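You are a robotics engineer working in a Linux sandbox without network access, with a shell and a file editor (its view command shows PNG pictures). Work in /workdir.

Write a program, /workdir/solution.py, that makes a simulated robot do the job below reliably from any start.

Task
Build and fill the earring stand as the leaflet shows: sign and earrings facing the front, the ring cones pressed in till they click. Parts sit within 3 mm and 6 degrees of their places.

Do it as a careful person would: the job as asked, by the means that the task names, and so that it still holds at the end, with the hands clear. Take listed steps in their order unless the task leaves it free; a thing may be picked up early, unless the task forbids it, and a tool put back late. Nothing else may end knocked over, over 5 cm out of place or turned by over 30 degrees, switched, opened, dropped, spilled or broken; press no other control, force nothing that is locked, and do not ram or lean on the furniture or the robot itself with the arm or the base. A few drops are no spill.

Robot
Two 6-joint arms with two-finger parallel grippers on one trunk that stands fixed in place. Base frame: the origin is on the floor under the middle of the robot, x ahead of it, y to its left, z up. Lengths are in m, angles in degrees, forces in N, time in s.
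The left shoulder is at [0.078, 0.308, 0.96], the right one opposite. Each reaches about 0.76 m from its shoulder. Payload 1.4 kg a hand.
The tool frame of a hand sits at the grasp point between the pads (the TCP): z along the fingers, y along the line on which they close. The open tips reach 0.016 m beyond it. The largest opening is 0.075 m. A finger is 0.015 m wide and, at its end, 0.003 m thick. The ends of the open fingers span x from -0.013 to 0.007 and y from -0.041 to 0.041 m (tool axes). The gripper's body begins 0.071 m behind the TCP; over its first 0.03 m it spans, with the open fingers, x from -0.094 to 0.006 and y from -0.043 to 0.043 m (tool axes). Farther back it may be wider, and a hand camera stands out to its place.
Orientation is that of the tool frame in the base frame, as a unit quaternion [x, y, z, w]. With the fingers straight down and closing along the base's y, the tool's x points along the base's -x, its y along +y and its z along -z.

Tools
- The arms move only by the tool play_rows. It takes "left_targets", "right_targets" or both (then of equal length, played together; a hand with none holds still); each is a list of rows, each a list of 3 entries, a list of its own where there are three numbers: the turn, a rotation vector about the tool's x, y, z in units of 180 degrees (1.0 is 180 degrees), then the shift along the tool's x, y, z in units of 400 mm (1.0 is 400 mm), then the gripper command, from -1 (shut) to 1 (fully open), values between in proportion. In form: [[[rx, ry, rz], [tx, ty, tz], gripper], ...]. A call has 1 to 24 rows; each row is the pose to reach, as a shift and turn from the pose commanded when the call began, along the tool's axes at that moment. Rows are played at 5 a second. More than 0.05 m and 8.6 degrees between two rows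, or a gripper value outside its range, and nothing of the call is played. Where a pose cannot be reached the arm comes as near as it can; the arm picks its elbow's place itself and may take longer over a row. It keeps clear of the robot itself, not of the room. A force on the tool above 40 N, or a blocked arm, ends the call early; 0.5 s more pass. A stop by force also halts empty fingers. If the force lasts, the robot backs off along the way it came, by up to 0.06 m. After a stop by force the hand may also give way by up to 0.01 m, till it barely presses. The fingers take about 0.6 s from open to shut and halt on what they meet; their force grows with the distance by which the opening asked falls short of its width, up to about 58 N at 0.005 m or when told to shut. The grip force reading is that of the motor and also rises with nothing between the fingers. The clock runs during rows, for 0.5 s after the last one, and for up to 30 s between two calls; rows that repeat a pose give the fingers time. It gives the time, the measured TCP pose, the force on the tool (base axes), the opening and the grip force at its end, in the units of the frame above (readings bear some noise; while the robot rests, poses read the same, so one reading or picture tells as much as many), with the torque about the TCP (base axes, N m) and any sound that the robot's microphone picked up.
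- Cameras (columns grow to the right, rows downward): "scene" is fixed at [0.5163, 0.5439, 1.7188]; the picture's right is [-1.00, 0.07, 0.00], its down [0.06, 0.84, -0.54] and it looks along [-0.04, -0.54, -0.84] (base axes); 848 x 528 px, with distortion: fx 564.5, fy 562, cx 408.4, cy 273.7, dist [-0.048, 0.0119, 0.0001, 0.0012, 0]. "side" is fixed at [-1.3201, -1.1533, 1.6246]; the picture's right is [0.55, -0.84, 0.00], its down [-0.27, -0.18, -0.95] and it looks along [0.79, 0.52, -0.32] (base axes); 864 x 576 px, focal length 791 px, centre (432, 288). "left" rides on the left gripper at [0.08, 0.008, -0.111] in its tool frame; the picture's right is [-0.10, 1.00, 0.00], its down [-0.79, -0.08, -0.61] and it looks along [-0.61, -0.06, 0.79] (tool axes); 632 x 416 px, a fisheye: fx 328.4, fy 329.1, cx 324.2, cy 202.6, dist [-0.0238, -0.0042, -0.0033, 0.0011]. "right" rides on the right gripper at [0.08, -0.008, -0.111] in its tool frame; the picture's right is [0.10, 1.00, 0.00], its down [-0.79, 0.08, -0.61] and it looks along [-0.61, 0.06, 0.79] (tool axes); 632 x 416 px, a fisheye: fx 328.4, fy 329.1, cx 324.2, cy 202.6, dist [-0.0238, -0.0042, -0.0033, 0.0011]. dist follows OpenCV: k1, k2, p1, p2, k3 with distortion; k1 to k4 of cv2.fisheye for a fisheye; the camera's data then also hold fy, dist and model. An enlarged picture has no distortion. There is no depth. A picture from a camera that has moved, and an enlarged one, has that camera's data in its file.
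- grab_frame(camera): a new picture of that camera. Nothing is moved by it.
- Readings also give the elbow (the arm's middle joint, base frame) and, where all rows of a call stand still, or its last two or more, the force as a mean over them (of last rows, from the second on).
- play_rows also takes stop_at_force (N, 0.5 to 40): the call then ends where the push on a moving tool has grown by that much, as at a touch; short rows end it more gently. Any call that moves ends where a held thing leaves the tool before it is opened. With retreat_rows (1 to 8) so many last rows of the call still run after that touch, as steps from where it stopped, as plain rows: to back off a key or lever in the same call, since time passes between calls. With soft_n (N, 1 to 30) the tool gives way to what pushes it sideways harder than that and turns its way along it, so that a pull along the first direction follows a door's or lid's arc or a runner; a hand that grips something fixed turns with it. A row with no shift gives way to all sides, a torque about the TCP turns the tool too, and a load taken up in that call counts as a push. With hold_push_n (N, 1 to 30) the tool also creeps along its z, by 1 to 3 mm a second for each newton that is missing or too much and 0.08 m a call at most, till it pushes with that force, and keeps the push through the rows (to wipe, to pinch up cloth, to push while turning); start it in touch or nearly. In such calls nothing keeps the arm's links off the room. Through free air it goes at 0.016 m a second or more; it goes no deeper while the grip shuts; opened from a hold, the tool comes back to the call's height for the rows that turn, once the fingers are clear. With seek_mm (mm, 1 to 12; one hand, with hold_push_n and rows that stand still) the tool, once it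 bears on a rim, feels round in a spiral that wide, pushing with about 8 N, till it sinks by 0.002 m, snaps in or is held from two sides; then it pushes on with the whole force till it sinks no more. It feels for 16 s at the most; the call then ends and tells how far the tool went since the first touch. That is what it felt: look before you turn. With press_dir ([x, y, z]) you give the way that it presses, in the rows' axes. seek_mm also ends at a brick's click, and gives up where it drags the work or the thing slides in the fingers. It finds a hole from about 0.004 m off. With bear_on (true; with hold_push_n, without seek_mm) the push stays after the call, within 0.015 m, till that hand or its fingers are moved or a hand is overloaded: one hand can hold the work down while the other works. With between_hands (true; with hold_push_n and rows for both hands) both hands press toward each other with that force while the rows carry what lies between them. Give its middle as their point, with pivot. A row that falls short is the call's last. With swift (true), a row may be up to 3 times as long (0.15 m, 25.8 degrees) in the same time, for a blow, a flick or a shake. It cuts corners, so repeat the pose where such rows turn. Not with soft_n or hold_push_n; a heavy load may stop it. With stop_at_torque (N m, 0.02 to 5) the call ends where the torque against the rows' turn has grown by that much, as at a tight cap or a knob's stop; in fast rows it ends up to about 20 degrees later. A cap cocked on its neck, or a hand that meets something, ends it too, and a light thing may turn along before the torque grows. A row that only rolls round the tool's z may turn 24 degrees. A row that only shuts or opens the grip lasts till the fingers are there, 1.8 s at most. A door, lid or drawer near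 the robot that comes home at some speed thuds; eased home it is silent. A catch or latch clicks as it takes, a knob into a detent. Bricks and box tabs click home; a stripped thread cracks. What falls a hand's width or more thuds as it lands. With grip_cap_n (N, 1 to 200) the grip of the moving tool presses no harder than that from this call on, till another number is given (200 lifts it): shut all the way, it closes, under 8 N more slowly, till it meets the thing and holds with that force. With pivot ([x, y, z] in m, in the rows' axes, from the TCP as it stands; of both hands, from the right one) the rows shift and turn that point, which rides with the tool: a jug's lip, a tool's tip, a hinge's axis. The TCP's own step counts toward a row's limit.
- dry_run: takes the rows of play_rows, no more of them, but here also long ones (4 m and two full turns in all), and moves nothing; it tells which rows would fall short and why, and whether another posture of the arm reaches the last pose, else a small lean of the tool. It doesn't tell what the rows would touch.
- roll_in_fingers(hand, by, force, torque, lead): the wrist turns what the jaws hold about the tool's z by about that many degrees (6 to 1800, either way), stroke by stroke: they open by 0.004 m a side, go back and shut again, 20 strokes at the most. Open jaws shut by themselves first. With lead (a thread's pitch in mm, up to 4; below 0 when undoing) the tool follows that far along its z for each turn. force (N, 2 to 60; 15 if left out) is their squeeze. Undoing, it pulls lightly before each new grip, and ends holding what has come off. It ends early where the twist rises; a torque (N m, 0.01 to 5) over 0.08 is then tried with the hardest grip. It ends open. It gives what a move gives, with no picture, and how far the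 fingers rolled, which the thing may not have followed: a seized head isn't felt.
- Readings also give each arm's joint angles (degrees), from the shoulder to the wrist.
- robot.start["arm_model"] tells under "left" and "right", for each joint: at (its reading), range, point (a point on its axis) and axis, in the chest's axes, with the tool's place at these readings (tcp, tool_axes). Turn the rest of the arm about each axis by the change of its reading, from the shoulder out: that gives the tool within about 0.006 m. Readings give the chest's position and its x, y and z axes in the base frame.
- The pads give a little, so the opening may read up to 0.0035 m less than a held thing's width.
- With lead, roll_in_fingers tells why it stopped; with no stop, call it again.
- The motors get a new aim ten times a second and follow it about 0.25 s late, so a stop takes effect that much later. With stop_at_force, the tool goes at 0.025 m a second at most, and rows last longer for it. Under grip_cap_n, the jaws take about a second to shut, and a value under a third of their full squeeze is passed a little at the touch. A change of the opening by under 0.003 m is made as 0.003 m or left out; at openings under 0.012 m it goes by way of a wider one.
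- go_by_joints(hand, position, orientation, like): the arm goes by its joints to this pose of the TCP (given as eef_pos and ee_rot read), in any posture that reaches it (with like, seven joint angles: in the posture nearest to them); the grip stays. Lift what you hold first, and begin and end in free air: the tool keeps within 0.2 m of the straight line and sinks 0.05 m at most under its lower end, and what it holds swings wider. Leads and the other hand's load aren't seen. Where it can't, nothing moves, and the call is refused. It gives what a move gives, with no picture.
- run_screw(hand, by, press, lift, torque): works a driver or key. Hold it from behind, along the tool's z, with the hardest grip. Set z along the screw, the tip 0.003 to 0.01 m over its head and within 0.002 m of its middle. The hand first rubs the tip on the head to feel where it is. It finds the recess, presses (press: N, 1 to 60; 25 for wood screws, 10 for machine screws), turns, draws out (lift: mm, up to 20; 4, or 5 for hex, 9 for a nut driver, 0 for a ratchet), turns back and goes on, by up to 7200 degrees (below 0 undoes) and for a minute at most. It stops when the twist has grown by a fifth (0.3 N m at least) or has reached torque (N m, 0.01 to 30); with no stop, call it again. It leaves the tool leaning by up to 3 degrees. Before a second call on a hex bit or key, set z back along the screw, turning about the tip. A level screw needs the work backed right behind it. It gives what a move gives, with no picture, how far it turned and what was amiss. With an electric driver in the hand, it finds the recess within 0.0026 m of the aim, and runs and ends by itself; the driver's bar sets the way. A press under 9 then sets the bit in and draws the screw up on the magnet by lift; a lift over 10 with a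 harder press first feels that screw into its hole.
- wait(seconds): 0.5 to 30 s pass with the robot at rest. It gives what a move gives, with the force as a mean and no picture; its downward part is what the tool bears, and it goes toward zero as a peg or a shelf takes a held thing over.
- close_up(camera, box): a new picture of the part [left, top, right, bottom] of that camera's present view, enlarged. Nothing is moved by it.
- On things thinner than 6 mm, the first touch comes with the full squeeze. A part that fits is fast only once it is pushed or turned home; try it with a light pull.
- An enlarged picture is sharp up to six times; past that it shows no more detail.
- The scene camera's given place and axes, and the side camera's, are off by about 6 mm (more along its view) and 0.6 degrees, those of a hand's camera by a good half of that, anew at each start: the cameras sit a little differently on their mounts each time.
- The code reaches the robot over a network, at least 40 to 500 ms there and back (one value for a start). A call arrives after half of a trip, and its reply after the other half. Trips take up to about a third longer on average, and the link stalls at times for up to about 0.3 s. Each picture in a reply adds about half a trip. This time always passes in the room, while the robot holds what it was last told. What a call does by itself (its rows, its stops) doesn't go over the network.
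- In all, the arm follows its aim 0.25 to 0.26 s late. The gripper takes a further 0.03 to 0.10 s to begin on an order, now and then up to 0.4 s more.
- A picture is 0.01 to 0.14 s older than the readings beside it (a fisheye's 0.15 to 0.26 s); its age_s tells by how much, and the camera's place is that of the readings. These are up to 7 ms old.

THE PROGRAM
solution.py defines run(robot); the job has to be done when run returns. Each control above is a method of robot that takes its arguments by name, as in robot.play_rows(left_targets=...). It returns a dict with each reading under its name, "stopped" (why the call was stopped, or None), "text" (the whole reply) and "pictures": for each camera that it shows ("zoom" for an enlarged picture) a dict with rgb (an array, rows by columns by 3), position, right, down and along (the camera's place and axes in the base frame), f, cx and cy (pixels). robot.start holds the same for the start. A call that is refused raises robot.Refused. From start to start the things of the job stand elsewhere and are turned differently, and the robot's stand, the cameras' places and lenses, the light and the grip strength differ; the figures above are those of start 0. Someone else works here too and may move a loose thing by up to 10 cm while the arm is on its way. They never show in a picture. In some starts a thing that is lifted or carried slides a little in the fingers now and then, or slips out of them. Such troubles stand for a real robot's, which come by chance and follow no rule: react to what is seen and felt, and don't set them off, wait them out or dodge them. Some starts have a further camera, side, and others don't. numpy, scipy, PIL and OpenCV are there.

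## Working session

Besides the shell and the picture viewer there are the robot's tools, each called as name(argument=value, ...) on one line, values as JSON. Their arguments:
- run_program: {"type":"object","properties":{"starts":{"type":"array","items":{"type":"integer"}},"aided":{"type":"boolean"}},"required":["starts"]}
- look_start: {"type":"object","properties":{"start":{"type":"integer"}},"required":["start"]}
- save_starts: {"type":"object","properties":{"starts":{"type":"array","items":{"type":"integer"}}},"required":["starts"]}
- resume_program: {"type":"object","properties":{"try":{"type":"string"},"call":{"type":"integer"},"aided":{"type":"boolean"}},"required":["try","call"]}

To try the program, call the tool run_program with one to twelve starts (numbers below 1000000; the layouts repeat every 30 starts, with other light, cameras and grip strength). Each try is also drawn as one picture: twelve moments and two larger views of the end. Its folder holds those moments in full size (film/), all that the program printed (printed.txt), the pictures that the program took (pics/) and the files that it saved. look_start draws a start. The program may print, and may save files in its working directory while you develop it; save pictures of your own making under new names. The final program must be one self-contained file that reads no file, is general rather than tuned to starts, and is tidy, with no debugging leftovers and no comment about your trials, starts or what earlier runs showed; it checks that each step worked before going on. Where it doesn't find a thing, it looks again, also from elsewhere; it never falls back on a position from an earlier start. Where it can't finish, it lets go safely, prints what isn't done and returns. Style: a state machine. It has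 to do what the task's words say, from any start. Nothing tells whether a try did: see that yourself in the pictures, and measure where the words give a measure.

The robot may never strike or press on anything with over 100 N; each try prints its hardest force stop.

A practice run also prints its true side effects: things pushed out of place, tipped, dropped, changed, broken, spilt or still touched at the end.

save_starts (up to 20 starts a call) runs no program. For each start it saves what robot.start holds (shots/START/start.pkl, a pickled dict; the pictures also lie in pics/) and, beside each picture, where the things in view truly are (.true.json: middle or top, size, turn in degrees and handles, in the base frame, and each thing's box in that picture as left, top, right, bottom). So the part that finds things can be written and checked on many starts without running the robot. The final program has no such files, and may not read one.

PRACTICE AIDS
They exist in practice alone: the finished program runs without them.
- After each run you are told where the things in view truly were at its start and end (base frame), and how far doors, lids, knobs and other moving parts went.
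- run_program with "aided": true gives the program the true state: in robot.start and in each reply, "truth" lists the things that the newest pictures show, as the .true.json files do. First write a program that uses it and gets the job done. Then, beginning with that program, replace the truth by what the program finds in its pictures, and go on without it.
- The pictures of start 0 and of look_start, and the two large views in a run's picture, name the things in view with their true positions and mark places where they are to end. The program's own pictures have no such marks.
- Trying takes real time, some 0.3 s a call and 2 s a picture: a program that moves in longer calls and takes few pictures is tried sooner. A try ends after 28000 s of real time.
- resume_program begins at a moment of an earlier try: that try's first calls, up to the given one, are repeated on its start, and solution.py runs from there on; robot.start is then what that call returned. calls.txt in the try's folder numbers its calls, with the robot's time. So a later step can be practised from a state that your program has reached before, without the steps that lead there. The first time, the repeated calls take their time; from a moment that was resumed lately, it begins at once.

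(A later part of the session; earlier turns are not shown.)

```bash
cd /workdir; cat src/d_arm.py
```

```text
# ---------------------------------------------------------------- arms


class Arm:
    """Moves one hand to true poses, and learns from its camera how far the joints' readings are off."""

    SWING = np.array([1.1, 0, 0, 0, 1.2, 1.2]) * DEG
    STIFFNESS = np.array([80, 80, 80, 10, 10, 10])
    BACKLASH = np.array([0.25, 0.08, 0.08, 0.1, 0.15, 0.15]) * DEG

    def __init__(self, robot, side):
        start = robot.start
        self.robot, self.side = robot, side
        self.chain = Chain(start["arm_model"][side], pose(start["chest position"], np.array(start["chest axes"]).T))
        self.camera = Body(None, np.eye(4))
        self.sights = np.zeros((0, 12))
        self.kernel_inverse = np.zeros((0, 0))
        self.mount = self.built_mount = inv(self.reading_in(start)) @ View(start["pictures"][side]).frame
        self.read(start)
        self.command, self.slack = self.angles, np.zeros(6)
        self.opening = 75.0
        self.load = None
        self.heard = ""

    @property
    def tool(self):
        return self.camera.local @ inv(self.mount)

    def reading_in(self, reply):
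        return pose(reply[self.side + "_eef_pos"], Rotation.from_quat(reply[self.side + "_ee_rot"]).as_matrix())

    def read(self, reply):
        seed = np.array(reply[self.side + "_joint angles"])[Chain.JOINTS] * DEG
        self.width = reply[self.side + "_grip_width"] / MM
        self.take_reading(self.reading_in(reply), seed)

    def take_reading(self, reading, seed):
        self.angles = self.chain.solve(reading, seed)
        self.camera.local = self.chain.forward(self.angles + self.offset(self.angles)) @ self.mount

    @staticmethod
    def kernel(a, b):
        """How alike the joints' errors are in two postures."""
        squares = (((a[:, None] - b) / DEG * [1, 1, 0.7, 0.6, 0.6, 0.3]) ** 2).sum(2)
        return (1.8 ** 2 + 0.6 ** 2 * np.exp(-squares / (2 * 25 ** 2)) + 0.15 ** 2 * np.exp(-squares / 32)) * DEG ** 2

    def offset(self, angles):
        return (self.kernel(angles[None], self.sights[:, :6]) @ self.kernel_inverse @ self.sights[:, 6:])[0]

    def camera_doubt(self):
        here, likeness = self.angles[None], self.kernel(self.angles[None], self.sights[:, :6])
        variance = (self.kernel(here, here) - likeness @ self.kernel_inverse @ likeness.T)[0, 0]
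        tool, jacobian = self.chain.jacobian(self.angles)
        motions = carried(np.kron(np.eye(2), tool[:3, :3].T) @ jacobian, self.mount)
        return motions * np.sqrt(variance + self.BACKLASH ** 2)

    def learn(self):
        """Takes the camera's fitted place as a measure of the joints' errors in this posture."""
        sight = np.r_[self.angles, self.chain.solve(self.tool, self.angles) - self.angles]
        distinct = np.abs(self.sights[:, :6] - self.angles).max(1) > 1.5 * DEG
        self.sights = np.vstack([self.sights[distinct][-80:], sight])
        postures = self.sights[:, :6]
        self.kernel_inverse = np.linalg.inv(self.kernel(postures, postures) + (0.1 * DEG) ** 2 * np.eye(len(postures)))

    def pictures(self, focus=None, size=240):
        """The hand camera's picture, and an enlarged part of it around a point."""
        wide = View(self.robot.grab_frame(camera=self.side)["pictures"][self.side])
        self.take_reading(wide.frame @ inv(self.built_mount), self.angles)
        if focus is None:
            return [wide]
        corner = np.clip(wide.project(apply(inv(self.camera.frame), focus)) - size / 2, 0, wide.size - 1 - size)
        box = [int(value) for value in np.r_[corner, corner + size]]
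        return [wide, View(self.robot.close_up(camera=self.side, box=box)["pictures"]["zoom"])]

    def find_mount(self, views):
        """Finds where the camera truly sits, from the open fingers in its pictures."""
        camera = Body(None, self.built_mount, doubt=spread((3, 3, 3.5), (0.3, 0.3, 0.3)))
        fit = Fit(views, camera, [Body(finger_outlines(self.width), np.eye(4))], starts=800)
        if fit.agreement()[0] > 0.4:
            self.camera.local = self.tool @ camera.local
            self.mount = camera.local

    def posture(self, tool):
        """The joint readings at which the tool would truly be at this pose, and their margin in degrees."""
        angles = self.chain.posture(tool)
        if gap(self.chain.forward(angles), tool)[0] > MM:
            return angles, -90.0
        angles = angles - self.offset(angles)
        return angles, self.chain.margin(angles) / DEG

    def drive(self, tool):
        """The joint command for a true pose near the present one."""
        angles = self.chain.solve(tool, self.angles)
        if gap(self.chain.forward(angles), tool)[0] > 10 * MM:
            raise Trouble(f"a pose is out of the {self.side} arm's reach")
        return angles - self.offset(angles) + self.slack

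    def play(self, commands, opening=None, strict=True, **options):
        """Plays joint commands, one to a row."""
        self.opening = self.opening if opening is None else float(np.clip(opening, 0, 75))
        low, high = self.chain.limits + np.array([[1.0], [-1.0]]) * DEG
        path = [self.command]
        for command in np.clip(commands, low, high):
            steps = gap(self.chain.forward(path[-1]), self.chain.forward(command)) / (45 * MM, 7.5 * DEG)
            path += list(np.linspace(path[-1], command, int(steps.max()) + 2)[1:])
        for first in range(1, len(path), 24):
            from_start = inv(self.chain.forward(self.command))
            moves = [from_start @ self.chain.forward(command) for command in path[first:first + 24]]
            rows = [[(rotvec(m) / math.pi).tolist(), (m[:3, 3] / 0.4).tolist(), self.opening / 37.5 - 1] for m in moves]
            reply = self.robot.play_rows(**{self.side + "_targets": rows}, **options)
            self.read(reply)
            self.heard += str(reply.get("heard", ""))
            self.command = path[first + len(rows) - 1]
            if reply["stopped"] or "out of reach" in reply["text"]:
                self.command = self.angles
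                if not strict:
                    return
                raise Trouble(f"the {self.side} arm fell short: {reply['stopped'] or 'out of reach'}")

    def set_grip(self, opening, force=200):
        self.play([self.command] * 4, opening, grip_cap_n=force)

    def slide(self, tool, step=4.0):
        """A straight move, in steps of so many millimetres."""
        start = self.tool
        distance, angle = gap(start, tool)
        count = int(max(distance / MM, 2 * angle / DEG) / step) + 2
        self.play([self.drive(blend(start, tool, share)) for share in np.linspace(0, 1, count)[1:]])

    def land(self, tool, height=12.0):
        """Comes down onto a pose; each joint arrives from the same side every time, so that it repeats well."""
        above = self.drive(raised(tool, height))
        swing = [above + share * self.SWING for share in (0, 0, 1, 1, 1, 0.7, 0.45, 0.25, 0.1, 0)]
        self.play(swing + [self.drive(raised(tool, z)) for z in np.linspace(height, 0, 9)[1:]])

    def correct(self, aimed, gain=1.0, limit=3.0):
        """Allows for how far the tool has ended from the aimed pose."""
        error = np.linalg.solve(self.chain.jacobian(self.angles)[1], difference(self.tool, aimed))
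        self.slack = np.clip(self.slack - gain * error, -limit * DEG, limit * DEG)

    def push(self, frame, point, force, rows, strict=True):
        """Leads the load toward a pose, in which it would push with a point of it and a force (N)."""
        tool = frame @ self.grip_pose()
        jacobian = self.chain.jacobian(self.chain.solve(tool, self.angles))[1]
        torques = jacobian.T @ np.r_[force, np.cross(apply(frame, point) - tool[:3, 3], force)]
        command = self.drive(tool) + torques / self.STIFFNESS
        self.play(list(np.linspace(self.command, command, rows + 1)[1:]) + [command], strict=strict)

    def relax(self):
        """Stops pressing on whatever the hand or its load touches."""
        self.play(np.linspace(self.command, self.angles, 4)[1:])

    def hold(self, part, grip):
        """Takes a part on: the fingers have centred it, but along them it sits where the hand happened to be."""
        off = inv(part.frame @ grip) @ self.tool
        grip = grip @ pose(off[:3, 3] * [1, 0, 1], rot(rotvec(off) * EY))
        self.load = part
        part.parent, part.local = self.camera, inv(grip @ self.mount)

    def grip_pose(self):
        """The tool's pose in the frame of the part that it holds."""
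        return inv(self.mount @ self.load.local)
```

```bash
cd /workdir; cat src/e_bench.py
```

```text
# ---------------------------------------------------------------- the parts and the bench


Grip = namedtuple("Grip", "cost frame width")
Sweep = namedtuple("Sweep", "way offset beyond tilt drop")


@dataclass(eq=False)
class Kind:
    """A sort of part: how it is gripped, and how it is worked into its seat (mm, N, degrees)."""

    name: str
    shape: Shape
    grips: list
    room: float                 # beside each open finger
    hover: float                # the height from which the fingers come down on it
    yaws: tuple = (0,)          # turns that leave it looking the same
    squeeze: float = 200
    depth: float = 0            # how far it sinks into its seat
    toe: tuple = (0, 0, 0)      # the point that feels for the seat
    ends: tuple = ((0, 0, 0),)  # points that must be down when it is home
    slack: float = 2.0          # by how much they may be up when it is let go
    down: float = 2.5
    sideways: float = 3.0
    sweeps: tuple = ()


def grips(width, options):
    return [Grip(cost, at(*place, hand_turn(yaw, lean)), width) for cost, place, yaw, lean in options]


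BASE_KIND = Kind("base", BASE, grips(23.7, [(abs(lean - 25) / 10, (-10, side * 113.15, 8), 0, lean)
                                            for side in (-1, 1) for lean in (25, 35, 45)]), room=1.7, hover=16)
CHEEK_KIND = Kind("cheek", CHEEK, grips(6, [(abs(lean - 42) / 6 + abs(x - 64) / 10, (x, 0, 36), 0, lean)
                                            for x in (56, 64, 72) for lean in (42, 50, 58)]),
                  room=9, hover=40, depth=TAB_DEPTH, toe=(104, 0, -TAB_DEPTH), ends=((24, 0, 0), (104, 0, 0)), slack=4.5,
                  sweeps=(Sweep(EY, 3, 0, 6, 6), Sweep(EX, 3.5, 0, 4, 6)))
RAIL_KIND = Kind("rail", RAIL, grips(16, [(abs(lean - 20) / 10 + abs(y) / 15, (0, y, 21), yaw, lean) for yaw in (-90, 90)
                                          for y in (0, -20, 20, -40, 40) for lean in (5, 20, 30, 40)]),
                 room=6, hover=32, yaws=(0, 180), depth=STEP_NOTCH + RAIL_NOTCH, ends=((0, -98, 0), (0, 98, 0)), slack=2.8,
                 down=3.5, sweeps=(Sweep(-EX, 3, 0, 4, 6), Sweep(EY, 4, 7, 0, 5)))
SIGN_KIND = Kind("sign", SIGN, grips(5, [(abs(lean - 30) / 10 + y / 15, (0, y, 36), -90, lean)
                                         for y in (0, 15, 30, 45) for lean in (30, 40, 50, 56)]),
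                 room=8, hover=36, depth=FORK_DEPTH + SIGN_NOTCH, ends=((0, -98, 0), (0, 98, 0)), slack=5,
                 down=3, sideways=2.3, sweeps=(Sweep(-EX, 3, 0, 7, 18), Sweep(EY, 5, 12, 0, 9)))
CARD_KIND = Kind("card", CARD, grips(44, [(abs(lean - 42) / 10, (-4, 0, 47), 0, lean) for lean in (42, 50)]),
                 room=4.5, hover=34, squeeze=15, depth=CARD_DEPTH, slack=3, down=1.5, sideways=1.5,
                 sweeps=(Sweep(EX, 3, 0, 8, 6),))
CONE_KIND = Kind("ring cone", CONE, grips(26, [(abs(lean - 15) / 10 + abs(yaw) / 60, (0, 0, 20), yaw, lean)
                                               for yaw in range(-60, 61, 20) for lean in (15, 25, 35, 45)]),
                 room=5, hover=40, yaws=(0, 30, -30, 60, -60), depth=PEG, toe=(0, 0, -PEG), slack=4,
                 sweeps=(Sweep(EX, 3, 0, 8, 4),))

RESTING = spread((1.0, 1.0, 0.3), (0.4, 0.4, 0.5))
SEATED = spread((0.3, 0.3, 0.3), (0.8, 0.5, 0.2))
IN_HAND = spread((1.0, 0.3, 1.0), (0.5, 0.7, 0.5))


class Part(Body):
    def __init__(self, kind, local, colour=None):
        super().__init__(kind.shape, local)
        self.kind, self.name, self.colour = kind, kind.name, colour

    def rest_on(self, parent):
        frame = self.frame
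        self.parent = parent
        self.local = frame if parent is None else inv(parent.frame) @ frame


class Bench:
    """What is known of the things on the table, and the looks and moves that depend on it."""

    def __init__(self, kit):
        self.tray = Body(TRAY, kit)
        self.furniture = [Body(TABLE, np.eye(4), self.tray), Body(TRUNK, np.eye(4))]
        self.base = Part(BASE_KIND, kit @ at(z=BASE_HEIGHT))
        self.cheeks = [Part(CHEEK_KIND, kit @ at(-59, y, HOLDER_HEIGHT)) for y in (190, 245)]
        self.cones = [Part(CONE_KIND, kit @ at(x, 300, HOLDER_HEIGHT)) for x in (-22, 48)]
        self.sign = Part(SIGN_KIND, kit @ at(-2, 355, 3.5, turned(90)))
        self.cards = [Part(CARD_KIND, kit @ at(x, y, 3)) for x in STRIPS_X for y in STRIPS_Y]
        self.rails = []

    @property
    def bodies(self):
        return [self.tray, self.base, self.sign] + self.cheeks + self.cones + self.cards + self.rails

    def clearance(self, points, without=None, limit=25.0):
        """How near (mm) the points come to anything on the table."""
        return min(body.shape.distance(apply(inv(body.frame), points), limit * MM)
                   for body in self.bodies + self.furniture if body is not without) / MM

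    @staticmethod
    def hand_points(opening, load=None, grip=None):
        points = [PALM_POINTS, finger_points(round(opening))]
        return np.concatenate(points + ([] if load is None else [apply(inv(grip), load.shape.points)]))

    def room_for(self, arm, part, tool, opening):
        """By how many mm or degrees the open hand is clear of things and of its joints' ends, at a pose and over it."""
        top = max(part.kind.hover, part.kind.depth + 20)
        room = min(arm.posture(raised(tool, height))[1] - 3 for height in (0, top))
        points = self.hand_points(opening)
        for height in (0, 15, 30, 45):
            if room > 0:
                room = min(room, self.clearance(apply(raised(tool, height), points), part) + 2 * (height == 0))
        return room

    def choose_grip(self, arms, part, places, choices=None):
        """The arm, grip and place (out of some, each with a cost) that serve best for moving a part; None if none."""
        def stretch(arm, frame):
            return max(0.0, (1 if arm.side == "right" else -1) * frame[1, 3] - 0.05) * 20

        options = [(grip.cost + cost + abs(yaw) % 180 / 90 + stretch(arm, part.frame) + stretch(arm, place),
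                    arm, yaw, grip, place) for cost, place in places for arm in arms for yaw in part.kind.yaws
                   for grip in choices or part.kind.grips]
        best, rooms = (math.inf, None), {}

        def room(arm, tool, grip):
            key = arm, tool.round(6).tobytes()
            if key not in rooms:
                rooms[key] = self.room_for(arm, part, tool, grip.width + 2 * part.kind.room)
            return rooms[key]

        for cost, arm, yaw, grip, place in sorted(options, key=lambda option: option[0]):
            if cost >= best[0]:
                break
            least = 25.0
            for frame in (part.frame @ at(rotation=turned(yaw)), place):
                least = min(least, room(arm, frame @ grip.frame, grip)) if least > 1 else least
            if least > 1:
                least = min(least, part.shape.distance(apply(grip.frame, PALM_POINTS), 25 * MM) / MM)
            if least > 1:
                best = min(best, (cost + max(0, 20 / least - 3), (arm, yaw, grip, place)), key=lambda pair: pair[0])
        if best[1] is None:
            return None
        arm, yaw, grip, place = best[1]
        part.local = part.local @ at(rotation=turned(yaw))
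        return arm, grip, place

    def ground(self, points):
        """The height, in the tray's frame, of the level surface under all of the points; None if there is none."""
        x, y, _ = (apply(inv(self.tray.frame), points) / MM).T
        if x.min() > -204 and x.max() < 119 and np.abs(y).max() < 397:
            return 0.0
        if x.min() > -225 and x.max() < 150 and np.abs(y).min() > 410 and np.abs(y).max() < 510:
            return -TRAY_HEIGHT
        return None

    def free_places(self, part, keep_off):
        """Places where a part can stand clear of all else and of a body, the handiest ones first."""
        places = []
        for x, y, yaw in np.ndindex(10, 41, 4):
            place = self.tray.frame @ at(-190 + 15 * x, -500 + 25 * y, 0, turned(45 * yaw))
            points = apply(place, part.shape.points[::5])
            ground = self.ground(points)
            if ground is None or keep_off.shape.distance(apply(inv(keep_off.frame), points), 20 * MM) < 20 * MM:
                continue
            room = self.clearance(points * [1, 1, 0] + apply(self.tray.frame, 29 * MM * EZ) * EZ, part, 30)
            if room > 17:
                reach = math.hypot(place[0, 3] - 0.36, (abs(place[1, 3]) - 0.25) / 2)
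                places.append((min(yaw, 4 - yaw) + 60 / room + 15 * reach, raised(place, ground)))
        return sorted(places, key=lambda pair: pair[0])[:60]

    def route(self, arm, start, goal, top, back):
        """Joint readings along a way that rises to a height, draws back, crosses over and comes down."""
        ends = []
        for tool in (start, goal):
            rise = max(0.0, top - tool[2, 3]) / MM
            frames = [raised(tool, height) for height in np.linspace(0, rise, int(rise / 30) + 2)]
            ends.append(frames + [shifted(frames[-1], -back * MM * EX)])
        low, high = arm.chain.limits + np.array([[2.0], [-2.0]]) * DEG
        corners = np.clip([arm.angles] + [arm.posture(tool)[0] for tool in ends[0][1:] + ends[1][::-1]], low, high)
        frames = [arm.chain.forward(angles) for angles in corners]
        lengths = np.cumsum([0] + [(gap(a, b) / (MM, DEG / 5)).max() + 1e-6 for a, b in zip(frames, frames[1:])])
        marks = lengths[-1] * (1 - np.cos(np.linspace(0, math.pi, int(lengths[-1] / 22) + 4))) / 2
        return np.column_stack([np.interp(marks, lengths, joint) for joint in corners.T])

    def travel(self, arm, goal, opening=None):
        """Takes the hand and its load to a pose by the lowest way that is clear."""
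        start = arm.tool
        points = self.hand_points(max(arm.opening, opening or 0), arm.load, arm.load and arm.grip_pose())
        at_ends = [self.clearance(apply(tool, points), arm.load) for tool in (start, goal)]
        lowest, best = min(start[2, 3], goal[2, 3]), (-math.inf, None)
        for lift, back in ((0, 0), (40, 0), (80, 0), (120, 0), (160, 0), (60, 90), (200, 0), (130, 90), (250, 0), (220, 90)):
            path, spare = self.route(arm, start, goal, lowest + lift * MM, back), 0.0
            for angles in np.concatenate([path, (path[1:] + path[:-1]) / 2]):
                tool = arm.chain.forward(angles + arm.offset(angles))
                wanted = min(22, *(room - 2 + gap(tool, end)[0] / MM / 8 for room, end in zip(at_ends, (start, goal))))
                spare = min(spare, self.clearance(apply(tool, points), arm.load) - wanted)
                if spare < best[0]:
                    break
            best = max(best, (spare, path), key=lambda pair: pair[0])
            if spare >= 0:
                break
        arm.play(best[1][1:] + arm.slack, opening)

    def look(self, arm, focus, doubts=None, size=240):
        """Fits the hand camera's place, and the given bodies' within their doubts, to new pictures.

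        Returns the bodies that the pictures do not bear out."""
        doubts = doubts or {}
        views = arm.pictures(focus, size)
        screen = hand_screen(inv(arm.mount), arm.width)
        camera_doubt, best = arm.camera_doubt(), None
        for scale in (1, 3, 8):
            arm.camera.doubt = camera_doubt * min(scale, 1.5)
            for body in self.bodies:
                body.doubt = doubts.get(body, spread()) * scale
            fit = Fit(views, arm.camera, self.bodies, screen, starts=1500 * min(scale, 4))
            worst = min([fit.agreement()[0]] + [fit.agreement(body)[0] for body in doubts if fit.agreement(body)[1] > 12])
            if best is None or worst > best[0] + 0.06:
                best = worst, fit, fit.state
            fit.undo()
            if best[0] > (0.72 if scale == 1 and doubts else 0.5):
                break
        _, fit, state = best
        fit.place(state)
        self.fit = fit
        if fit.agreement()[0] < 0.3:
            fit.undo()
            raise Trouble("the hand camera's picture does not match the bench")
        arm.learn()
        return [body for body in doubts if fit.agreement(body)[0] < 0.3 and fit.agreement(body)[1] > 12]
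```

```bash
cd /workdir; cat src/f_job.py; cat src/dev.py
```

```text
# ---------------------------------------------------------------- handling

class Hands:
    """The skills that the job is made of."""

    def __init__(self, arms, bench):
        self.arms, self.bench = arms, bench

    def go_home(self, arm):
        home = at(230, 470 if arm.side == "left" else -470, 1020, hand_turn(0, 10))
        if gap(arm.tool, home)[0] > 60 * MM:
            self.bench.travel(arm, home)

    def make_way_for(self, arm):
        for other in self.arms:
            if other is not arm:
                self.go_home(other)

    def calibrate(self, arm):
        """Finds the hand camera's place on the hand, and the joints' errors, from looks over the tray."""
        self.make_way_for(arm)
        side = 1 if arm.side == "left" else -1
        middle = self.bench.tray.frame[:3, 3]
        for y, yaw in ((side * 0.20, -side * 10), (side * 0.08, -side * 25)):
            tool = pose((np.clip(middle[0] - 0.16, 0.31, 0.33), middle[1] / 2 + y, 0.95), hand_turn(yaw, 25))
            self.bench.travel(arm, tool, 75)
            if not len(arm.sights):
                arm.find_mount(arm.pictures() + [View(arm.robot.start["pictures"][arm.side])])
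            self.bench.look(arm, None)

    def approach(self, arm, target, look, point, tolerance, opening=None):
        """Brings the hand to a pose that is measured anew with each look, till a point is near enough to its place."""
        self.make_way_for(arm)
        height = next((h for h in (45, 30, 20) if arm.posture(raised(target(), h))[1] > 2.5), 12)
        self.bench.travel(arm, raised(target(), height), opening)
        look()
        for _ in range(5):
            aimed = target()
            arm.land(aimed)
            look()
            arm.correct(aimed, 0.9)
            error = difference(arm.tool @ inv(target()) @ pose(point()), pose(point()))
            self.note("hover", error)
            if np.abs(error[:2]).max() < tolerance * MM and np.abs(error[3:]).max() < 0.7 * tolerance * DEG:
                break

    def seize(self, arm, part, grip):
        """Looks at a part from just above it, and closes the fingers on it."""
        kind = part.kind

        def point():
            return (part.frame @ grip.frame)[:3, 3]

        def look():
            if self.bench.look(arm, point(), {part: RESTING}):
                raise Trouble(f"the {part.name} is not where it was")

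        self.approach(arm, lambda: raised(part.frame @ grip.frame, kind.hover), look, point,
                      min(2.0, kind.room / 2), grip.width + 2 * kind.room)
        arm.slide(part.frame @ grip.frame)
        arm.set_grip(0, kind.squeeze)
        self.note("grip %.1f" % arm.width, difference(arm.tool, part.frame @ grip.frame))
        if abs(arm.width - grip.width + 1) > 3.5:
            raise Trouble(f"the fingers did not close on the {part.name}")
        arm.hold(part, grip.frame)

    def look_at_load(self, arm, focus, scale, doubts=None):
        part = arm.load
        doubts = {part: scale * carried(IN_HAND, inv(arm.grip_pose())), **(doubts or {})}
        for body in self.bench.look(arm, focus, doubts):
            raise Trouble(f"the {body.name} is not seen where it should be")

    def lift(self, arm):
        part = arm.load
        arm.slide(raised(arm.tool, part.kind.depth + 20))
        self.look_at_load(arm, part.frame[:3, 3], 1.0)

    def release(self, arm, support):
        part, opening = arm.load, arm.width + 1 + 2 * arm.load.kind.room
        arm.relax()
        part.rest_on(support)
        arm.load = None
        arm.set_grip(opening)
        arm.slide(raised(arm.tool, part.kind.hover), 6)

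    def set_down(self, arm, place):
        part = arm.load
        self.approach(arm, lambda: raised(place, 8) @ arm.grip_pose(), lambda: self.look_at_load(arm, None, 0.4),
                      lambda: place[:3, 3], 4.0)
        arm.push(raised(place, -3), np.zeros(3), np.zeros(3), 6)
        arm.push(pose(part.frame[:3, 3], place[:3, :3]), np.zeros(3), -2 * EZ, 3)
        self.release(arm, None)
        part.local = pose(np.r_[part.frame[:2, 3], place[2, 3]], place[:3, :3])

    def draw(self, arm, place):
        """Draws the held base over the tray; the soft arm is steered by how far it falls short."""
        base, start, slack = arm.load, arm.load.frame, arm.slack
        count = int(gap(start, place)[0] / (12 * MM)) + 1
        for share in np.minimum(np.arange(1, count + 3) / count, 1):
            aimed = blend(start, place, share) @ arm.grip_pose()
            arm.play(np.linspace(arm.command, arm.drive(aimed), 5)[1:])
            self.note("draw", difference(base.frame, blend(start, place, share)))
            arm.correct(aimed, 0.6, 12)
        arm.slack = slack
        self.release(arm, None)
        base.local = pose(np.r_[base.frame[:2, 3], place[2, 3]], rot(rotvec(base.frame) * EZ))
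        self.bench.look(arm, None, {base: spread((4, 4, 0), (0, 0, 2))})

    def insert(self, arm, seat, doubts, side):
        """Sets the held part down tilted beside its seat, slides it till it catches, rights it and presses it home.

        Tells whether it went in."""
        part, kind = arm.load, arm.load.kind
        toe = np.array(kind.toe) * MM
        sweeps = [sweep._replace(way=sweep.way * [1, side, 1]) for sweep in kind.sweeps]

        def stage(shift, tilted):
            turn = sum((np.cross(EZ, sweep.way) * sweep.tilt * DEG for sweep in tilted), np.zeros(3))
            return seat() @ pose(toe + shift * MM, rot(turn)) @ pose(-toe)

        def height(point):
            return (apply(inv(seat()) @ part.frame, point) - point)[2] / MM

        def push(shift, tilted, sideways, rows):
            arm.push(stage(shift, tilted), toe, seat()[:3, :3] @ (sideways - kind.down * EZ), rows)
            self.trace.append(str(((apply(inv(seat()) @ part.frame, toe) - toe) / MM).round(1)))

        def slide(sweep, later):
            aside = -sum(other.way * other.offset for other in later)
            for share in (0.35, 0.7, 1.0):
                shift = aside + sweep.way * (share * (sweep.offset + sweep.beyond) - sweep.offset)
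                push(shift + height(toe) * EZ, [sweep] + later, sweep.way * kind.sideways * share, 4 + sweep.beyond // 3)
            lower = max(sum(other.drop for other in later), height(toe) - sweep.drop)
            push(aside + 0.6 * sweep.beyond * sweep.way + lower * EZ, later, sweep.way * kind.sideways / 2, 7)

        def look():
            self.look_at_load(arm, apply(seat(), toe), 0.4, doubts)

        def press():
            push(np.zeros(3), [], np.zeros(3), 5)
            arm.push(seat(), np.mean(kind.ends, 0) * MM, -1.5 * kind.down * EZ, 4)
            arm.push(part.frame, toe, -0.5 * EZ, 3)
            look()
            self.note(" ".join(self.trace) + "\n      pressed", difference(inv(seat()) @ part.frame, np.eye(4)))
            self.trace.clear()
            return max(height(np.array(end) * MM) for end in kind.ends)

        start = kind.depth * EZ - sum(sweep.way * sweep.offset for sweep in sweeps)
        self.approach(arm, lambda: stage(start + 5 * EZ, sweeps) @ arm.grip_pose(), look, lambda: apply(seat(), toe), 1.3)
        arm.push(stage(start - 2 * EZ, sweeps), toe, np.zeros(3), 7)
        self.trace = []
        push(start, sweeps, np.zeros(3), 3)
        for index, sweep in enumerate(sweeps):
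            slide(sweep, sweeps[index + 1:])
        last, left = sweeps[-1], press()
        for sign in (-1, 1, -1):
            if last.beyond and kind.slack < left < kind.depth - sweeps[0].drop + 3:
                slide(last._replace(way=sign * last.way, offset=0), [])
                left = press()
        return left <= kind.slack

    def click_in(self, arm, seat):
        """Presses harder and harder till the held part is heard to snap in."""
        for force in (8, 11, 14, 18, 22, 27):
            if "snap" not in arm.heard:
                arm.push(seat, np.zeros(3), -force * EZ, 4, strict=False)
                self.note("press %d %s" % (force, arm.heard), difference(arm.load.frame, seat))
        arm.push(seat, np.zeros(3), -1 * EZ, 4)
        return "snap" in arm.heard


# ---------------------------------------------------------------- the job

CARD_ROWS = [("top", 2, ("red", "green", "blue")), ("middle", 1, ("blue", "red", "green")),
             ("bottom", 0, ("green", "blue", "red"))]
WORKING_DISTANCE = 0.42


@dataclass(eq=False)
class Seat:
    """A place on the stand, in the base's frame, with the part that is in it."""

    name: str
    kind: Kind
    local: np.ndarray
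    colour: str = None
    part: Part = None


def leaflet():
    """The seats in the order in which the leaflet fills them."""
    rails = [at(CHEEK_X + x, 0, z - STEP_NOTCH - RAIL_NOTCH) for x, z in STEPS]
    sides = (("right", -1), ("left", 1))
    seats = [Seat(f"{name} cheek", CHEEK_KIND, at(CHEEK_X, side * CHEEK_Y)) for name, side in sides]
    seats += [Seat(f"{name} rail", RAIL_KIND, rails[row]) for name, row, _ in CARD_ROWS]
    seats += [Seat("sign", SIGN_KIND, at(CHEEK_X + FORK[0], 0, FORK[1] - FORK_DEPTH - SIGN_NOTCH))]
    seats += [Seat(f"{colour} card of the {name} row", CARD_KIND,
                   rails[row] @ at(0, (slot - 1) * CARD_PITCH, RAIL_HEIGHT - CARD_DEPTH), colour)
              for name, row, colours in CARD_ROWS for slot, colour in enumerate(colours)]
    return seats + [Seat(f"{name} ring cone", CONE_KIND, at(HOLE_X, side * HOLE_Y)) for name, side in sides]


class Job:
    """The state machine: each state is a method that returns the next one."""

    def __init__(self, robot):
        self.robot = robot
        self.arms = [Arm(robot, side) for side in ("left", "right")]
        self.seats = leaflet()
        self.bench = self.hands = None
        self.arm = self.part = self.grip = self.place = self.seat = self.then = None

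    def run(self):
        state = self.survey
        while state:
            state = state()

    def calibrate(self):
        for arm in self.arms[::-1]:
            self.hands.calibrate(arm)
        return self.plan

    def working_place(self):
        """Where the base has to lie for the arms to reach all of its seats."""
        kit = self.bench.tray.frame
        wanted = apply(inv(kit), (WORKING_DISTANCE, 0.02, kit[2, 3])) / MM
        return kit @ at(np.clip(wanted[0], -109, 0), np.clip(wanted[1], -25, 30), BASE_HEIGHT)

    def begin(self, part, places, then, choices=None):
        choice = self.bench.choose_grip(self.arms, part, places, choices)
        if choice is None:
            return None
        (self.arm, self.grip, self.place), self.part, self.then = choice, part, then
        self.hands.note("===== %s %s %s %s" % (then.__name__, part.name, self.arm.side, self.grip.frame[:3, 2]), np.r_[self.place[:3, 3], self.grip.frame[:3, 3] / MM * DEG])
        return self.fetch

    def plan(self):
        bench, base = self.bench, self.bench.base
        place = self.working_place()
        if base.frame[0, 3] > place[0, 3] + 15 * MM:
            lane = Body(Shape().solid((-110, -140, -30), (200, 140, 30)), place)
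            for rail in bench.rails:
                if lane.shape.distance(apply(inv(place) @ rail.frame, RAIL.points), MM) < 0:
                    return self.begin(rail, bench.free_places(rail, lane), self.park)
            return self.begin(base, [(0, place)], self.draw_base)
        self.seat = next((seat for seat in self.seats if seat.part is None), None)
        if self.seat is None:
            return self.finish
        used = [seat.part for seat in self.seats]
        for part in bench.bodies[1:]:
            if part.kind is self.seat.kind and part.colour == self.seat.colour and part not in used:
                state = self.begin(part, [(0, base.frame @ self.seat.local)], self.fit_in)
                if state:
                    return state
        raise Trouble(f"no grip serves for the {self.seat.name}")

    def fetch(self):
        self.hands.seize(self.arm, self.part, self.grip)
        if self.part is not self.bench.base:
            self.hands.lift(self.arm)
        return self.then

    def park(self):
        self.hands.set_down(self.arm, self.place)
        self.bench.look(self.arm, self.part.frame[:3, 3], {self.part: RESTING})
        return self.plan

    def draw_base(self):
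        self.hands.draw(self.arm, self.place)
        self.hands.note("base", difference(self.bench.base.frame, self.place))
        return self.plan

    def fit_in(self):
        arm, part, base = self.arm, self.part, self.bench.base

        def seat():
            return base.frame @ self.seat.local

        doubts = {base: RESTING / 2}
        doubts.update({other.part: SEATED for other in self.seats if other.part and other.kind is CHEEK_KIND})
        arm.heard = ""
        for attempt in range(5):
            if self.hands.insert(arm, seat, doubts, (-1) ** attempt):
                break
            self.hands.note("FAILED", np.zeros(6))
            arm.slide(raised(seat() @ arm.grip_pose(), part.kind.depth + 12))
        else:
            raise Trouble(f"the {self.seat.name} does not go in")
        if part.kind is CONE_KIND and not self.hands.click_in(arm, seat()):
            raise Trouble(f"the {self.seat.name} does not click")
        self.hands.release(arm, base)
        part.local = self.seat.local
        self.bench.look(arm, part.frame[:3, 3], {part: RESTING, base: RESTING / 2})
        self.hands.note("final", difference(part.local, self.seat.local))
        self.seat.part = part
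        return self.plan

    def finish(self):
        for arm in self.arms:
            self.hands.go_home(arm)


import pickle, time, traceback
from PIL import Image
np.set_printoptions(precision=2, suppress=True, linewidth=200)
class Rec:
    """Development wrapper: logs every call and reply."""
    def __init__(self, robot):
        self._r = robot; self.start = robot.start; self.Refused = robot.Refused
        self.log = [('start', {}, self._slim(robot.start))]
    def _slim(self, r):
        d = {k: v for k, v in r.items() if k != 'pictures'}
        d['pictures'] = {c: {k: v for k, v in p.items() if k != 'rgb'} for c, p in r.get('pictures', {}).items()}
        return d
    def __getattr__(self, name):
        f = getattr(self._r, name)
        def g(**kw):
            r = f(**kw)
            self.log.append((name, kw, self._slim(r)))
            return r
        return g
    def save(self):
        pickle.dump(self.log, open('log.pkl', 'wb'))
LOG = []; LOOKS = [0]; REC = [None]
def dlog(*a):
    LOG.append('[%d] ' % (len(REC[0].log) - 1) + ' '.join(str(x) for x in a)); open('log.txt', 'a').write(LOG[-1] + '\n')
def draw_fit(fit, scale=1.0):
    out = []; k = 0
    for m in fit.marks:
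        im = np.clip(255 * (m.view.rgb / 255) ** 0.7, 0, 255).astype(np.uint8)
        n = len(m.edge); w = fit.weight[0][k:k + n]; p = m.pixels + m.normal * (fit.target[0] - fit.miss)[k:k + n, None]; k += n
        for q, ww in zip(p, w):
            cv2.circle(im, tuple((q * 16).astype(int).tolist()), 16, (0, 255, 0) if ww > 0.25 else (255, 0, 255), -1, cv2.LINE_AA, 4)
        out.append(im)
    h = max(i.shape[0] for i in out)
    return np.hstack([np.pad(i, ((0, h - i.shape[0]), (0, 0), (0, 0))) for i in out])
_look = Bench.look
def look(self, arm, focus, doubts=None, *a, **kw):
    before = arm.tool; t = time.process_time(); was = {b: b.local for b in doubts or {}}
    try: return _look(self, arm, focus, doubts, *a, **kw)
    finally:
        LOOKS[0] += 1; f = self.fit; e = difference(arm.tool, before)
        Image.fromarray(draw_fit(f)).save('look%03d.jpg' % LOOKS[0], quality=88)
        dlog('     look%03d' % LOOKS[0], arm.side[0], '%.2f/%d' % f.agreement(), 'cam %.1f %.1f' % tuple(gap(arm.tool, before) / (MM, DEG)),
             ' '.join('%s %.2f/%d moved %.1f %.1f' % (getattr(b, 'name', 'tray'), *f.agreement(b), *(gap(b.local, was[b]) / (MM, DEG))) for b in was), '%.1fs' % (time.process_time() - t))
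Bench.look = look
Hands.note = lambda self, what, error: dlog('  ', what, (error[:3] / MM).round(1), (error[3:] / DEG).round(1))
def true_bench(robot):
    tr = robot.start['truth']; sg = [t for t in tr if t['name'] == 'earring sign'][0]['centre']
    bench = Bench(pose((sg[0] + 0.002, sg[1] - 0.355, 0.752)))
    bench.rails = [Part(RAIL_KIND, pose(np.array(t['centre']) - [0, 0, .011], turned(t['yaw'] + 90))) for t in tr if 'rail' in t['name']]
    for k, c in enumerate(bench.cards): c.colour = ('red', 'blue', 'green')[k % 3]
    return bench
def true_survey(self):
    self.bench = true_bench(self.robot); self.hands = Hands(self.arms, self.bench); return self.calibrate
def run(robot):
    robot = REC[0] = Rec(robot)
    try: experiment(robot)
    except Exception: dlog(traceback.format_exc()); print(traceback.format_exc().strip().split("\n")[-1][-200:])
    robot.save()
def true_near(part):
    tr=[r for n,k,r in REC[0].log if 'truth' in r][-1]['truth']; c=apply(part.frame,np.mean(part.shape.bounds,0))
    if not tr: return None
    t=min(tr,key=lambda t:np.linalg.norm(np.array(t['centre'])-c)); return t['name'],t['centre'],t['yaw'],t.get('tilt')
```

```bash
cd /workdir; grep -v ' look' runs/020_start34/log.txt | cut -c1-220 | tail -150
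```

```text
      pressed [-0.1  1.3  1.2] [-0.3  0.3 -0. ]
[146]    final [-0.2 -0.1 -0. ] [-0.  -0.5 -0.3]
[146]    ===== fit_in rail right [ 0.    0.34 -0.94] [433.5 -50.2 810.2] [ 0.  0. 21.]
[154]    hover [3.  1.1 1.3] [ 0.2 -0.5  0. ]
[157]    hover [ 0.5 -0.7 -0.2] [ 0.   0.3 -0.2]
[159]    grip 15.2 [-0.5  0.1  0.5] [0.1 0.1 0.1]
[168]    hover [-0.9  0.3  1.4] [-0.2  0.   0.3]
[183]    [ 1.3 -3.8 10.5] [ 0.5 -2.5 10.3] [-1.  -1.7 10.1] [-5.5 -4.5  4.9] [-4.  -3.5  4.4] [-3.9  0.3  4.7] [-3.4  3.   4.6] [-3.3  7.5  3.3] [-3.2  5.4 -0.5] [-2.   2.1 -0.4]
      pressed [-0.2 -0.9  1. ] [-0.1  0.6 -0.3]
[188]    final [-0.6  0.3  0.1] [ 0.1 -0.1 -0.2]
[188]    ===== fit_in rail right [ 0.    0.34 -0.94] [395.1 -50.1 782.3] [ 0.  0. 21.]
[195]    hover [ 3.7  1.7 -0.7] [ 0.2 -0.2  0.2]
[198]    hover [-1.2 -0.6  1.4] [ 0.   0.3 -0.4]
[200]    grip 15.2 [-2.3 -0.2 -1.2] [ 0.1 -0.2  0.3]
[211]    hover [-0.7 -2.4 -1.3] [-0.3 -0.   0.4]
[214]    hover [ 0.5 -1.7 -0.1] [ 0.1 -0.3 -0.2]
[217]    hover [-0.2  0.4  0.2] [0.1 0.1 0.1]
[232]    [ 2.7 -3.4 10.2] [ 1.3 -2.1 10. ] [-0.2 -2.3  9.6] [-3.  -2.5  9.4] [-4.  -4.2  4.1] [-2.9 -2.1  4.4] [-3.1  3.8 -0. ] [-3.1  4.9  0. ] [-2.7  3.6 -0.1] [-1.2  0.4 -0.4]
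      pressed [-0.4  0.2  0.6] [-0.4  0.5 -0.1]
[237]    final [-0.2  0.7 -0. ] [-0.3 -0.1 -0.3]
[237]    ===== fit_in sign left [ 0.   -0.83 -0.56] [505.2 -49.9 905.7] [ 0. 45. 36.]
[245]    hover [ 2.2 -2.2  2.9] [-0.9 -0.3 -0.1]
[248]    hover [-0.8  1.2 -0.6] [ 0.3 -0.1  0.3]
[250]    grip 4.0 [-1.8  0.6  1.2] [ 0.2  0.2 -0. ]
[260]    hover [-0.9 -1.9 -3.2] [0.5 0.1 0.1]
[263]    hover [-0.3  2.1 -3.9] [ 0.1  0.2 -0. ]
[266]    hover [1.2 0.  3.9] [ 0.1 -0.   0.2]
[281]    [ 3.6 -3.5 28.9] [ 1.9 -4.1 29. ] [-1.4 -4.1 28.9] [-7.6 -0.5 17.7] [-2.9 -4.6 10.6] [-0.8  3.9 10.2] [-0.6 11.1  9.9] [-0.3 16.3  9.2] [-0.9 13.2  9. ] [-1.8  2.9 10. ]
      pressed [-0.5  1.1  8.4] [ 0.2 -0.3 -0.3]
[290]    [-2.  -0.2  7.4] [-2.6 -7.5  7.9] [ -2.8 -13.    8.4] [ -0.6 -10.8   8.1] [-0.5 -1.4  7.2]
      pressed [-0.5 -2.4  9.7] [-1.9 -1.1 -0.4]
[299]    [-0.7  6.   7.7] [-0.8 13.1  0.9] [-0.5 16.5 -1.9] [-1.3 13.8 -1.4] [-2.7  4.4 -1.3]
      pressed [-0.5  1.6  1.9] [-0.9 -0.2 -0.4]
[304]    final [-0.7 -0.3  0.5] [-0.4 -0.5 -0.5]
[304]    ===== fit_in card right [ 0.77  0.   -0.64] [ 471.5 -115.2  848.7] [-4.  0. 47.]
[312]    hover [3.6 1.4 1.6] [ 0.3 -0.4  0. ]
[315]    hover [-0.2 -0.1  0.5] [0.1 0.3 0. ]
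[317]    grip 43.4 [-1.  -0.7 -0.4] [-0.2 -0.1  0.2]
[327]    hover [-1.1 -0.2 -1. ] [ 0.2 -0.3  0.1]
[338]    [-2.5 -0.5  7. ] [-1.7 -1.2  5.1] [-0.5 -0.8  3.4] [ 0.1 -0.8  1.1] [2.  0.9 0.5] [1.8 0.6 0.4]
      pressed [ 1.2 -0.5  0.1] [-0.   0.3  0.1]
[343]    final [-1.5 -0.5  0.4] [-0.2 -0.6 -0.2]
[343]    ===== fit_in card right [ 0.67  0.   -0.74] [473.1 -50.1 848.8] [-4.  0. 47.]
[349]    hover [ 1.2 -0.9  0.2] [-0.3  0.5 -0.3]
[351]    grip 43.4 [-0.5  0.1 -1. ] [-0.3 -0.3  0.2]
[360]    hover [-0.8  2.1 -1.3] [ 0.5 -0.2  0.5]
[363]    hover [ 1.  -0.8  2.8] [ 0.1 -0.2 -0.1]
[374]    [-2.  -1.2  8.4] [-1.7 -1.3  4.7] [-0.6 -1.   2.6] [ 0.1 -1.6  1.3] [ 2.4 -1.   1.3] [1.7 0.5 0.4]
      pressed [ 1.7 -0.4  0.3] [ 0.1 -0.2 -0.1]
[379]    final [-1.  -0.5  0.3] [-0.2 -0.8 -0.4]
[379]    ===== fit_in card right [ 0.67  0.   -0.74] [472.6  11.6 848.9] [-4.  0. 47.]
[385]    hover [ 1.7 -0.3  0.2] [ 0.1  0.3 -0.3]
[387]    grip 43.4 [-1.2 -0.5 -1.2] [ 0.  -0.   0.1]
[397]    hover [-2.6 -0.2 -3.2] [-0.2  0.4  0.4]
[400]    hover [ 0.9 -0.3  1.8] [ 0.1  0.1 -0.1]
[411]    [-2.4 -0.7 11.5] [-1.  -0.1 11. ] [ 0.7 -1.6  8.9] [ 0.7 -1.5  6.6] [ 0.8 -0.   0.7] [-0.3  0.9  0.3]
      pressed [ 0.4 -0.3  0.3] [ 0.4 -0.6  0.5]
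[416]    final [-0.3 -0.3  0.3] [-0.1  0.   0.1]
[416]    ===== fit_in card right [ 0.67  0.   -0.74] [ 435.  -112.1  820.6] [-4.  0. 47.]
[423]    hover [ 1.1 -0.6  2.6] [ 0.2  0.  -0.2]
[425]    grip 43.4 [-0.4 -0.9 -0.3] [ 0.  -0.3  0.2]
[434]    hover [ 0.5  0.9 -0.5] [-0.1 -0.2  0.2]
[445]    [-2.5  0.  10.9] [-2.  -0.6  8. ] [-0.9 -0.7  5.2] [ 0.3 -0.7  3.7] [-0.7  1.1  0.7] [-0.6  0.4  0.4]
      pressed [-0.5 -0.2  0.6] [0.5 0.3 0.5]
[450]    final [-0.7 -0.2  0.6] [-0.1  0.1  0.2]
[450]    ===== fit_in card right [ 0.67  0.   -0.74] [435.  -50.2 821. ] [-4.  0. 47.]
[456]    hover [0.  0.2 0.7] [ 0.6  0.2 -0. ]
[458]    grip 43.4 [ 0.1 -0.5  0.4] [-0.2 -0.3  0.3]
[468]    hover [0.1 0.9 0.6] [ 0.3 -0.2  0.1]
[479]    [-0.9  0.4 11.3] [-0.5  0.1 11.5] [ 1.3 -0.9  7.1] [ 1.4 -1.2  6.2] [ 3.2 -0.1  0.4] [2.3 1.3 0.1]
      pressed [ 2.4 -0.2  0.4] [ 0.1 -0.2  0.2]
[484]    final [-0.4 -0.2  0.4] [ 0.  0. -0.]
[484]    ===== fit_in card right [ 0.67  0.   -0.74] [434.6  11.9 821.1] [-4.  0. 47.]
[490]    hover [-0.5 -0.7 -1.5] [-0.1  0.2 -0.3]
[492]    grip 43.4 [ 1.2 -0.2  0.1] [-0.1 -0.1  0.3]
[501]    hover [ 0.8 -0.8  2.2] [0.  0.1 0.3]
[512]    [-2.9 -0.  10.9] [-1.3 -0.3  8.1] [-0.5 -0.   6.4] [-0.  -0.5  4.5] [-0.2  1.   0. ] [-0.5  1.3 -0.1]
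      pressed [ 0.2 -0.3  0.3] [0.2 0.3 0.6]
[517]    final [-1.1 -0.4  0.1] [ 0.  -0.1  0. ]
[517]    ===== fit_in card right [ 0.67  0.   -0.74] [ 397.  -112.1  793.3] [-4.  0. 47.]
[524]    hover [ 0.2  0.9 -0.7] [ 0.2  0.1 -0.1]
[526]    grip 43.4 [-0.3 -0.4  0. ] [-0.3  0.   0.5]
[535]    hover [-2.  -1.9 -0.4] [-0.3  0.8  0.3]
[538]    hover [ 1.1  0.7 -0.1] [-0.  -0.1  0.2]
[549]    [-2.3  0.6  8.4] [-1.7 -0.2  7.1] [-0.5  0.1  6. ] [-0.1 -0.2  2.9] [0.8 0.7 1.5] [0.5 1.6 1.5]
      pressed [-2.1  0.7  1.9] [ 0.2  1.2 -0.2]
[554]    final [-1.7  0.4  0.5] [-0.1 -0.   0.2]
[554]    ===== fit_in card right [ 0.67  0.   -0.74] [397.1 -50.6 792.7] [-4.  0. 47.]
[560]    hover [1.6 0.9 0.9] [ 0.1 -0.2 -0.1]
[562]    grip 43.4 [-0.2 -0.8 -0.6] [-0.3 -0.   0.1]
[572]    hover [-0.7 -1.9  0.2] [-0.3 -0.3 -0.1]
[575]    hover [ 1.5  0.7 -0.8] [-0.2 -1.   0.1]
[578]    hover [-0.6 -0.2 -0.9] [ 0.3 -0.2 -0.2]
[589]    [-4.4 -1.3 11.6] [-3.6 -1.7 11.4] [-0.3 -0.4  9.6] [ 0.6 -1.2  9.1] [0.3 1.6 1.2] [0.4 1.1 0.4]
      pressed [0.2 0.3 0.6] [0.3 0.8 0.6]
[594]    final [-0.8 -0.   0.4] [-0.1 -0.   0. ]
[594]    ===== fit_in card right [ 0.67  0.   -0.74] [395.9  11.6 793.5] [-4.  0. 47.]
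[601]    hover [1.6 0.4 1.4] [0.1 0.2 0.2]
[603]    grip 43.4 [ 0.6 -0.  -0.7] [-0.2 -0.2  0.2]
[613]    hover [-0.1 -1.8 -1.2] [ 0.1 -0.   0. ]
[616]    hover [0.7 0.3 1.2] [-0.3 -0.1 -0.1]
[627]    [-1.9 -0.4 11.4] [-1.5 -0.9 11.3] [ 1.2 -1.4  8.9] [ 1.5 -1.1  8.4] [1.5 0.9 0.1] [ 1.5  1.1 -0.3]
      pressed [1.3 0.1 0.3] [ 0.1 -0.1  0.7]
[632]    final [-0.6 -0.1  0.4] [-0.2 -0.   0.1]
[632]    ===== fit_in ring cone left [ 0.57  0.   -0.82] [ 356.1 -135.8  771.6] [ 0.  0. 20.]
[640]    hover [-1.6  0.8  0.9] [-0.1 -0.4 -0.3]
[642]    grip 24.5 [-0.7  0.3 -0.9] [-0.5 -0.3  0.1]
[652]    hover [ 0.3 -1.7 -0.2] [-0.1 -0.   0.2]
[655]    hover [-1.1  2.4 -4.6] [ 0.2  0.5 -0. ]
[658]    hover [ 0.4 -1.6  3.3] [-0.1  0.2  0.2]
[661]    hover [-0.2 -0.3  1.8] [-0.3 -0.1 -0.1]
[672]    [-4.2  1.   4.4] [-3.7  1.2  3.6] [-3.3  1.2  3.1] [-2.7  1.5  2.7] [-2.2  1.   1.5] [-2.3  0.8  1.4]
      pressed [-2.   0.6  1.7] [ 0.8  0.7 -0.8]
[673]    press 8  [-4.1  0.7  0.4] [ 0.3  1.  -0.5]
[674]    press 11  [-5.5  0.5 -0.9] [ 0.1  1.1 -0.4]
[675]    press 14 snap [-6.5  1.  -2.8] [ 0.2  1.4 -0.4]
[681]    final [-1.8  1.3  0.2] [-0.2  0.1  0. ]
[681]    ===== fit_in ring cone left [ 0.57  0.   -0.82] [355.8  34.  771.4] [ 0.  0. 20.]
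[688]    hover [ 2.3  0.2 -0.1] [-0.3  0.3  0.3]
[691]    hover [-0.1  1.1 -0.7] [ 0.4 -0.1 -0.1]
[693]    grip 24.2 [-1.8 -0.4 -0.9] [-0.2  0.3  0. ]
[702]    hover [ 0.2  0.8 -0.9] [ 0.  -0.6  0.3]
[713]    [-5.7  0.6  9. ] [-4.1  1.4  8.9] [0.2 1.2 8. ] [0.6 1.5 8.1] [-1.3  0.2  3.7] [-2.2 -0.4  0.1]
      pressed [0.5 0.8 0.2] [-0.4  0.7 -0.1]
[714]    press 8  [-2.8 -0.2 -1.3] [-0.6  1.1 -0.2]
[715]    press 11  [-3.1  0.2 -1.7] [-0.6  1.2 -0.2]
[716]    press 14  [-3.7  0.6 -2.6] [-0.5  1.4 -0.2]
[717]    press 18 snap [-5.7 -0.1 -3.8] [-0.4  1.5 -0.5]
[721] Traceback (most recent call last):
  File "solution.py", line 1374, in run
    try: experiment(robot)
         ~~~~~~~~~~^^^^^^^
  File "solution.py", line 1382, in experiment
    def experiment(robot): Job(robot).run()
                           ~~~~~~~~~~~~~~^^
  File "solution.py", line 1232, in run
    state = state()
  File "solution.py", line 1307, in fit_in
    self.hands.release(arm, base)
    ~~~~~~~~~~~~~~~~~~^^^^^^^^^^^
  File "solution.py", line 1100, in release
    arm.slide(raised(arm.tool, part.kind.hover), 6)
    ~~~~~~~~~^^^^^^^^^^^^^^^^^^^^^^^^^^^^^^^^^^^^^^
  File "solution.py", line 756, in slide
    self.play([self.drive(blend(start, tool, share)) for share in np.linspace(0, 1, count)[1:]])
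    ~~~~~~~~~^^^^^^^^^^^^^^^^^^^^^^^^^^^^^^^^^^^^^^^^^^^^^^^^^^^^^^^^^^^^^^^^^^^^^^^^^^^^^^^^^^^
  File "solution.py", line 746, in play
    raise Trouble(f"the {self.side} arm fell short: {reply['stopped'] or 'out of reach'}")
<run_path>.Trouble: the left arm fell short: out of reach
```

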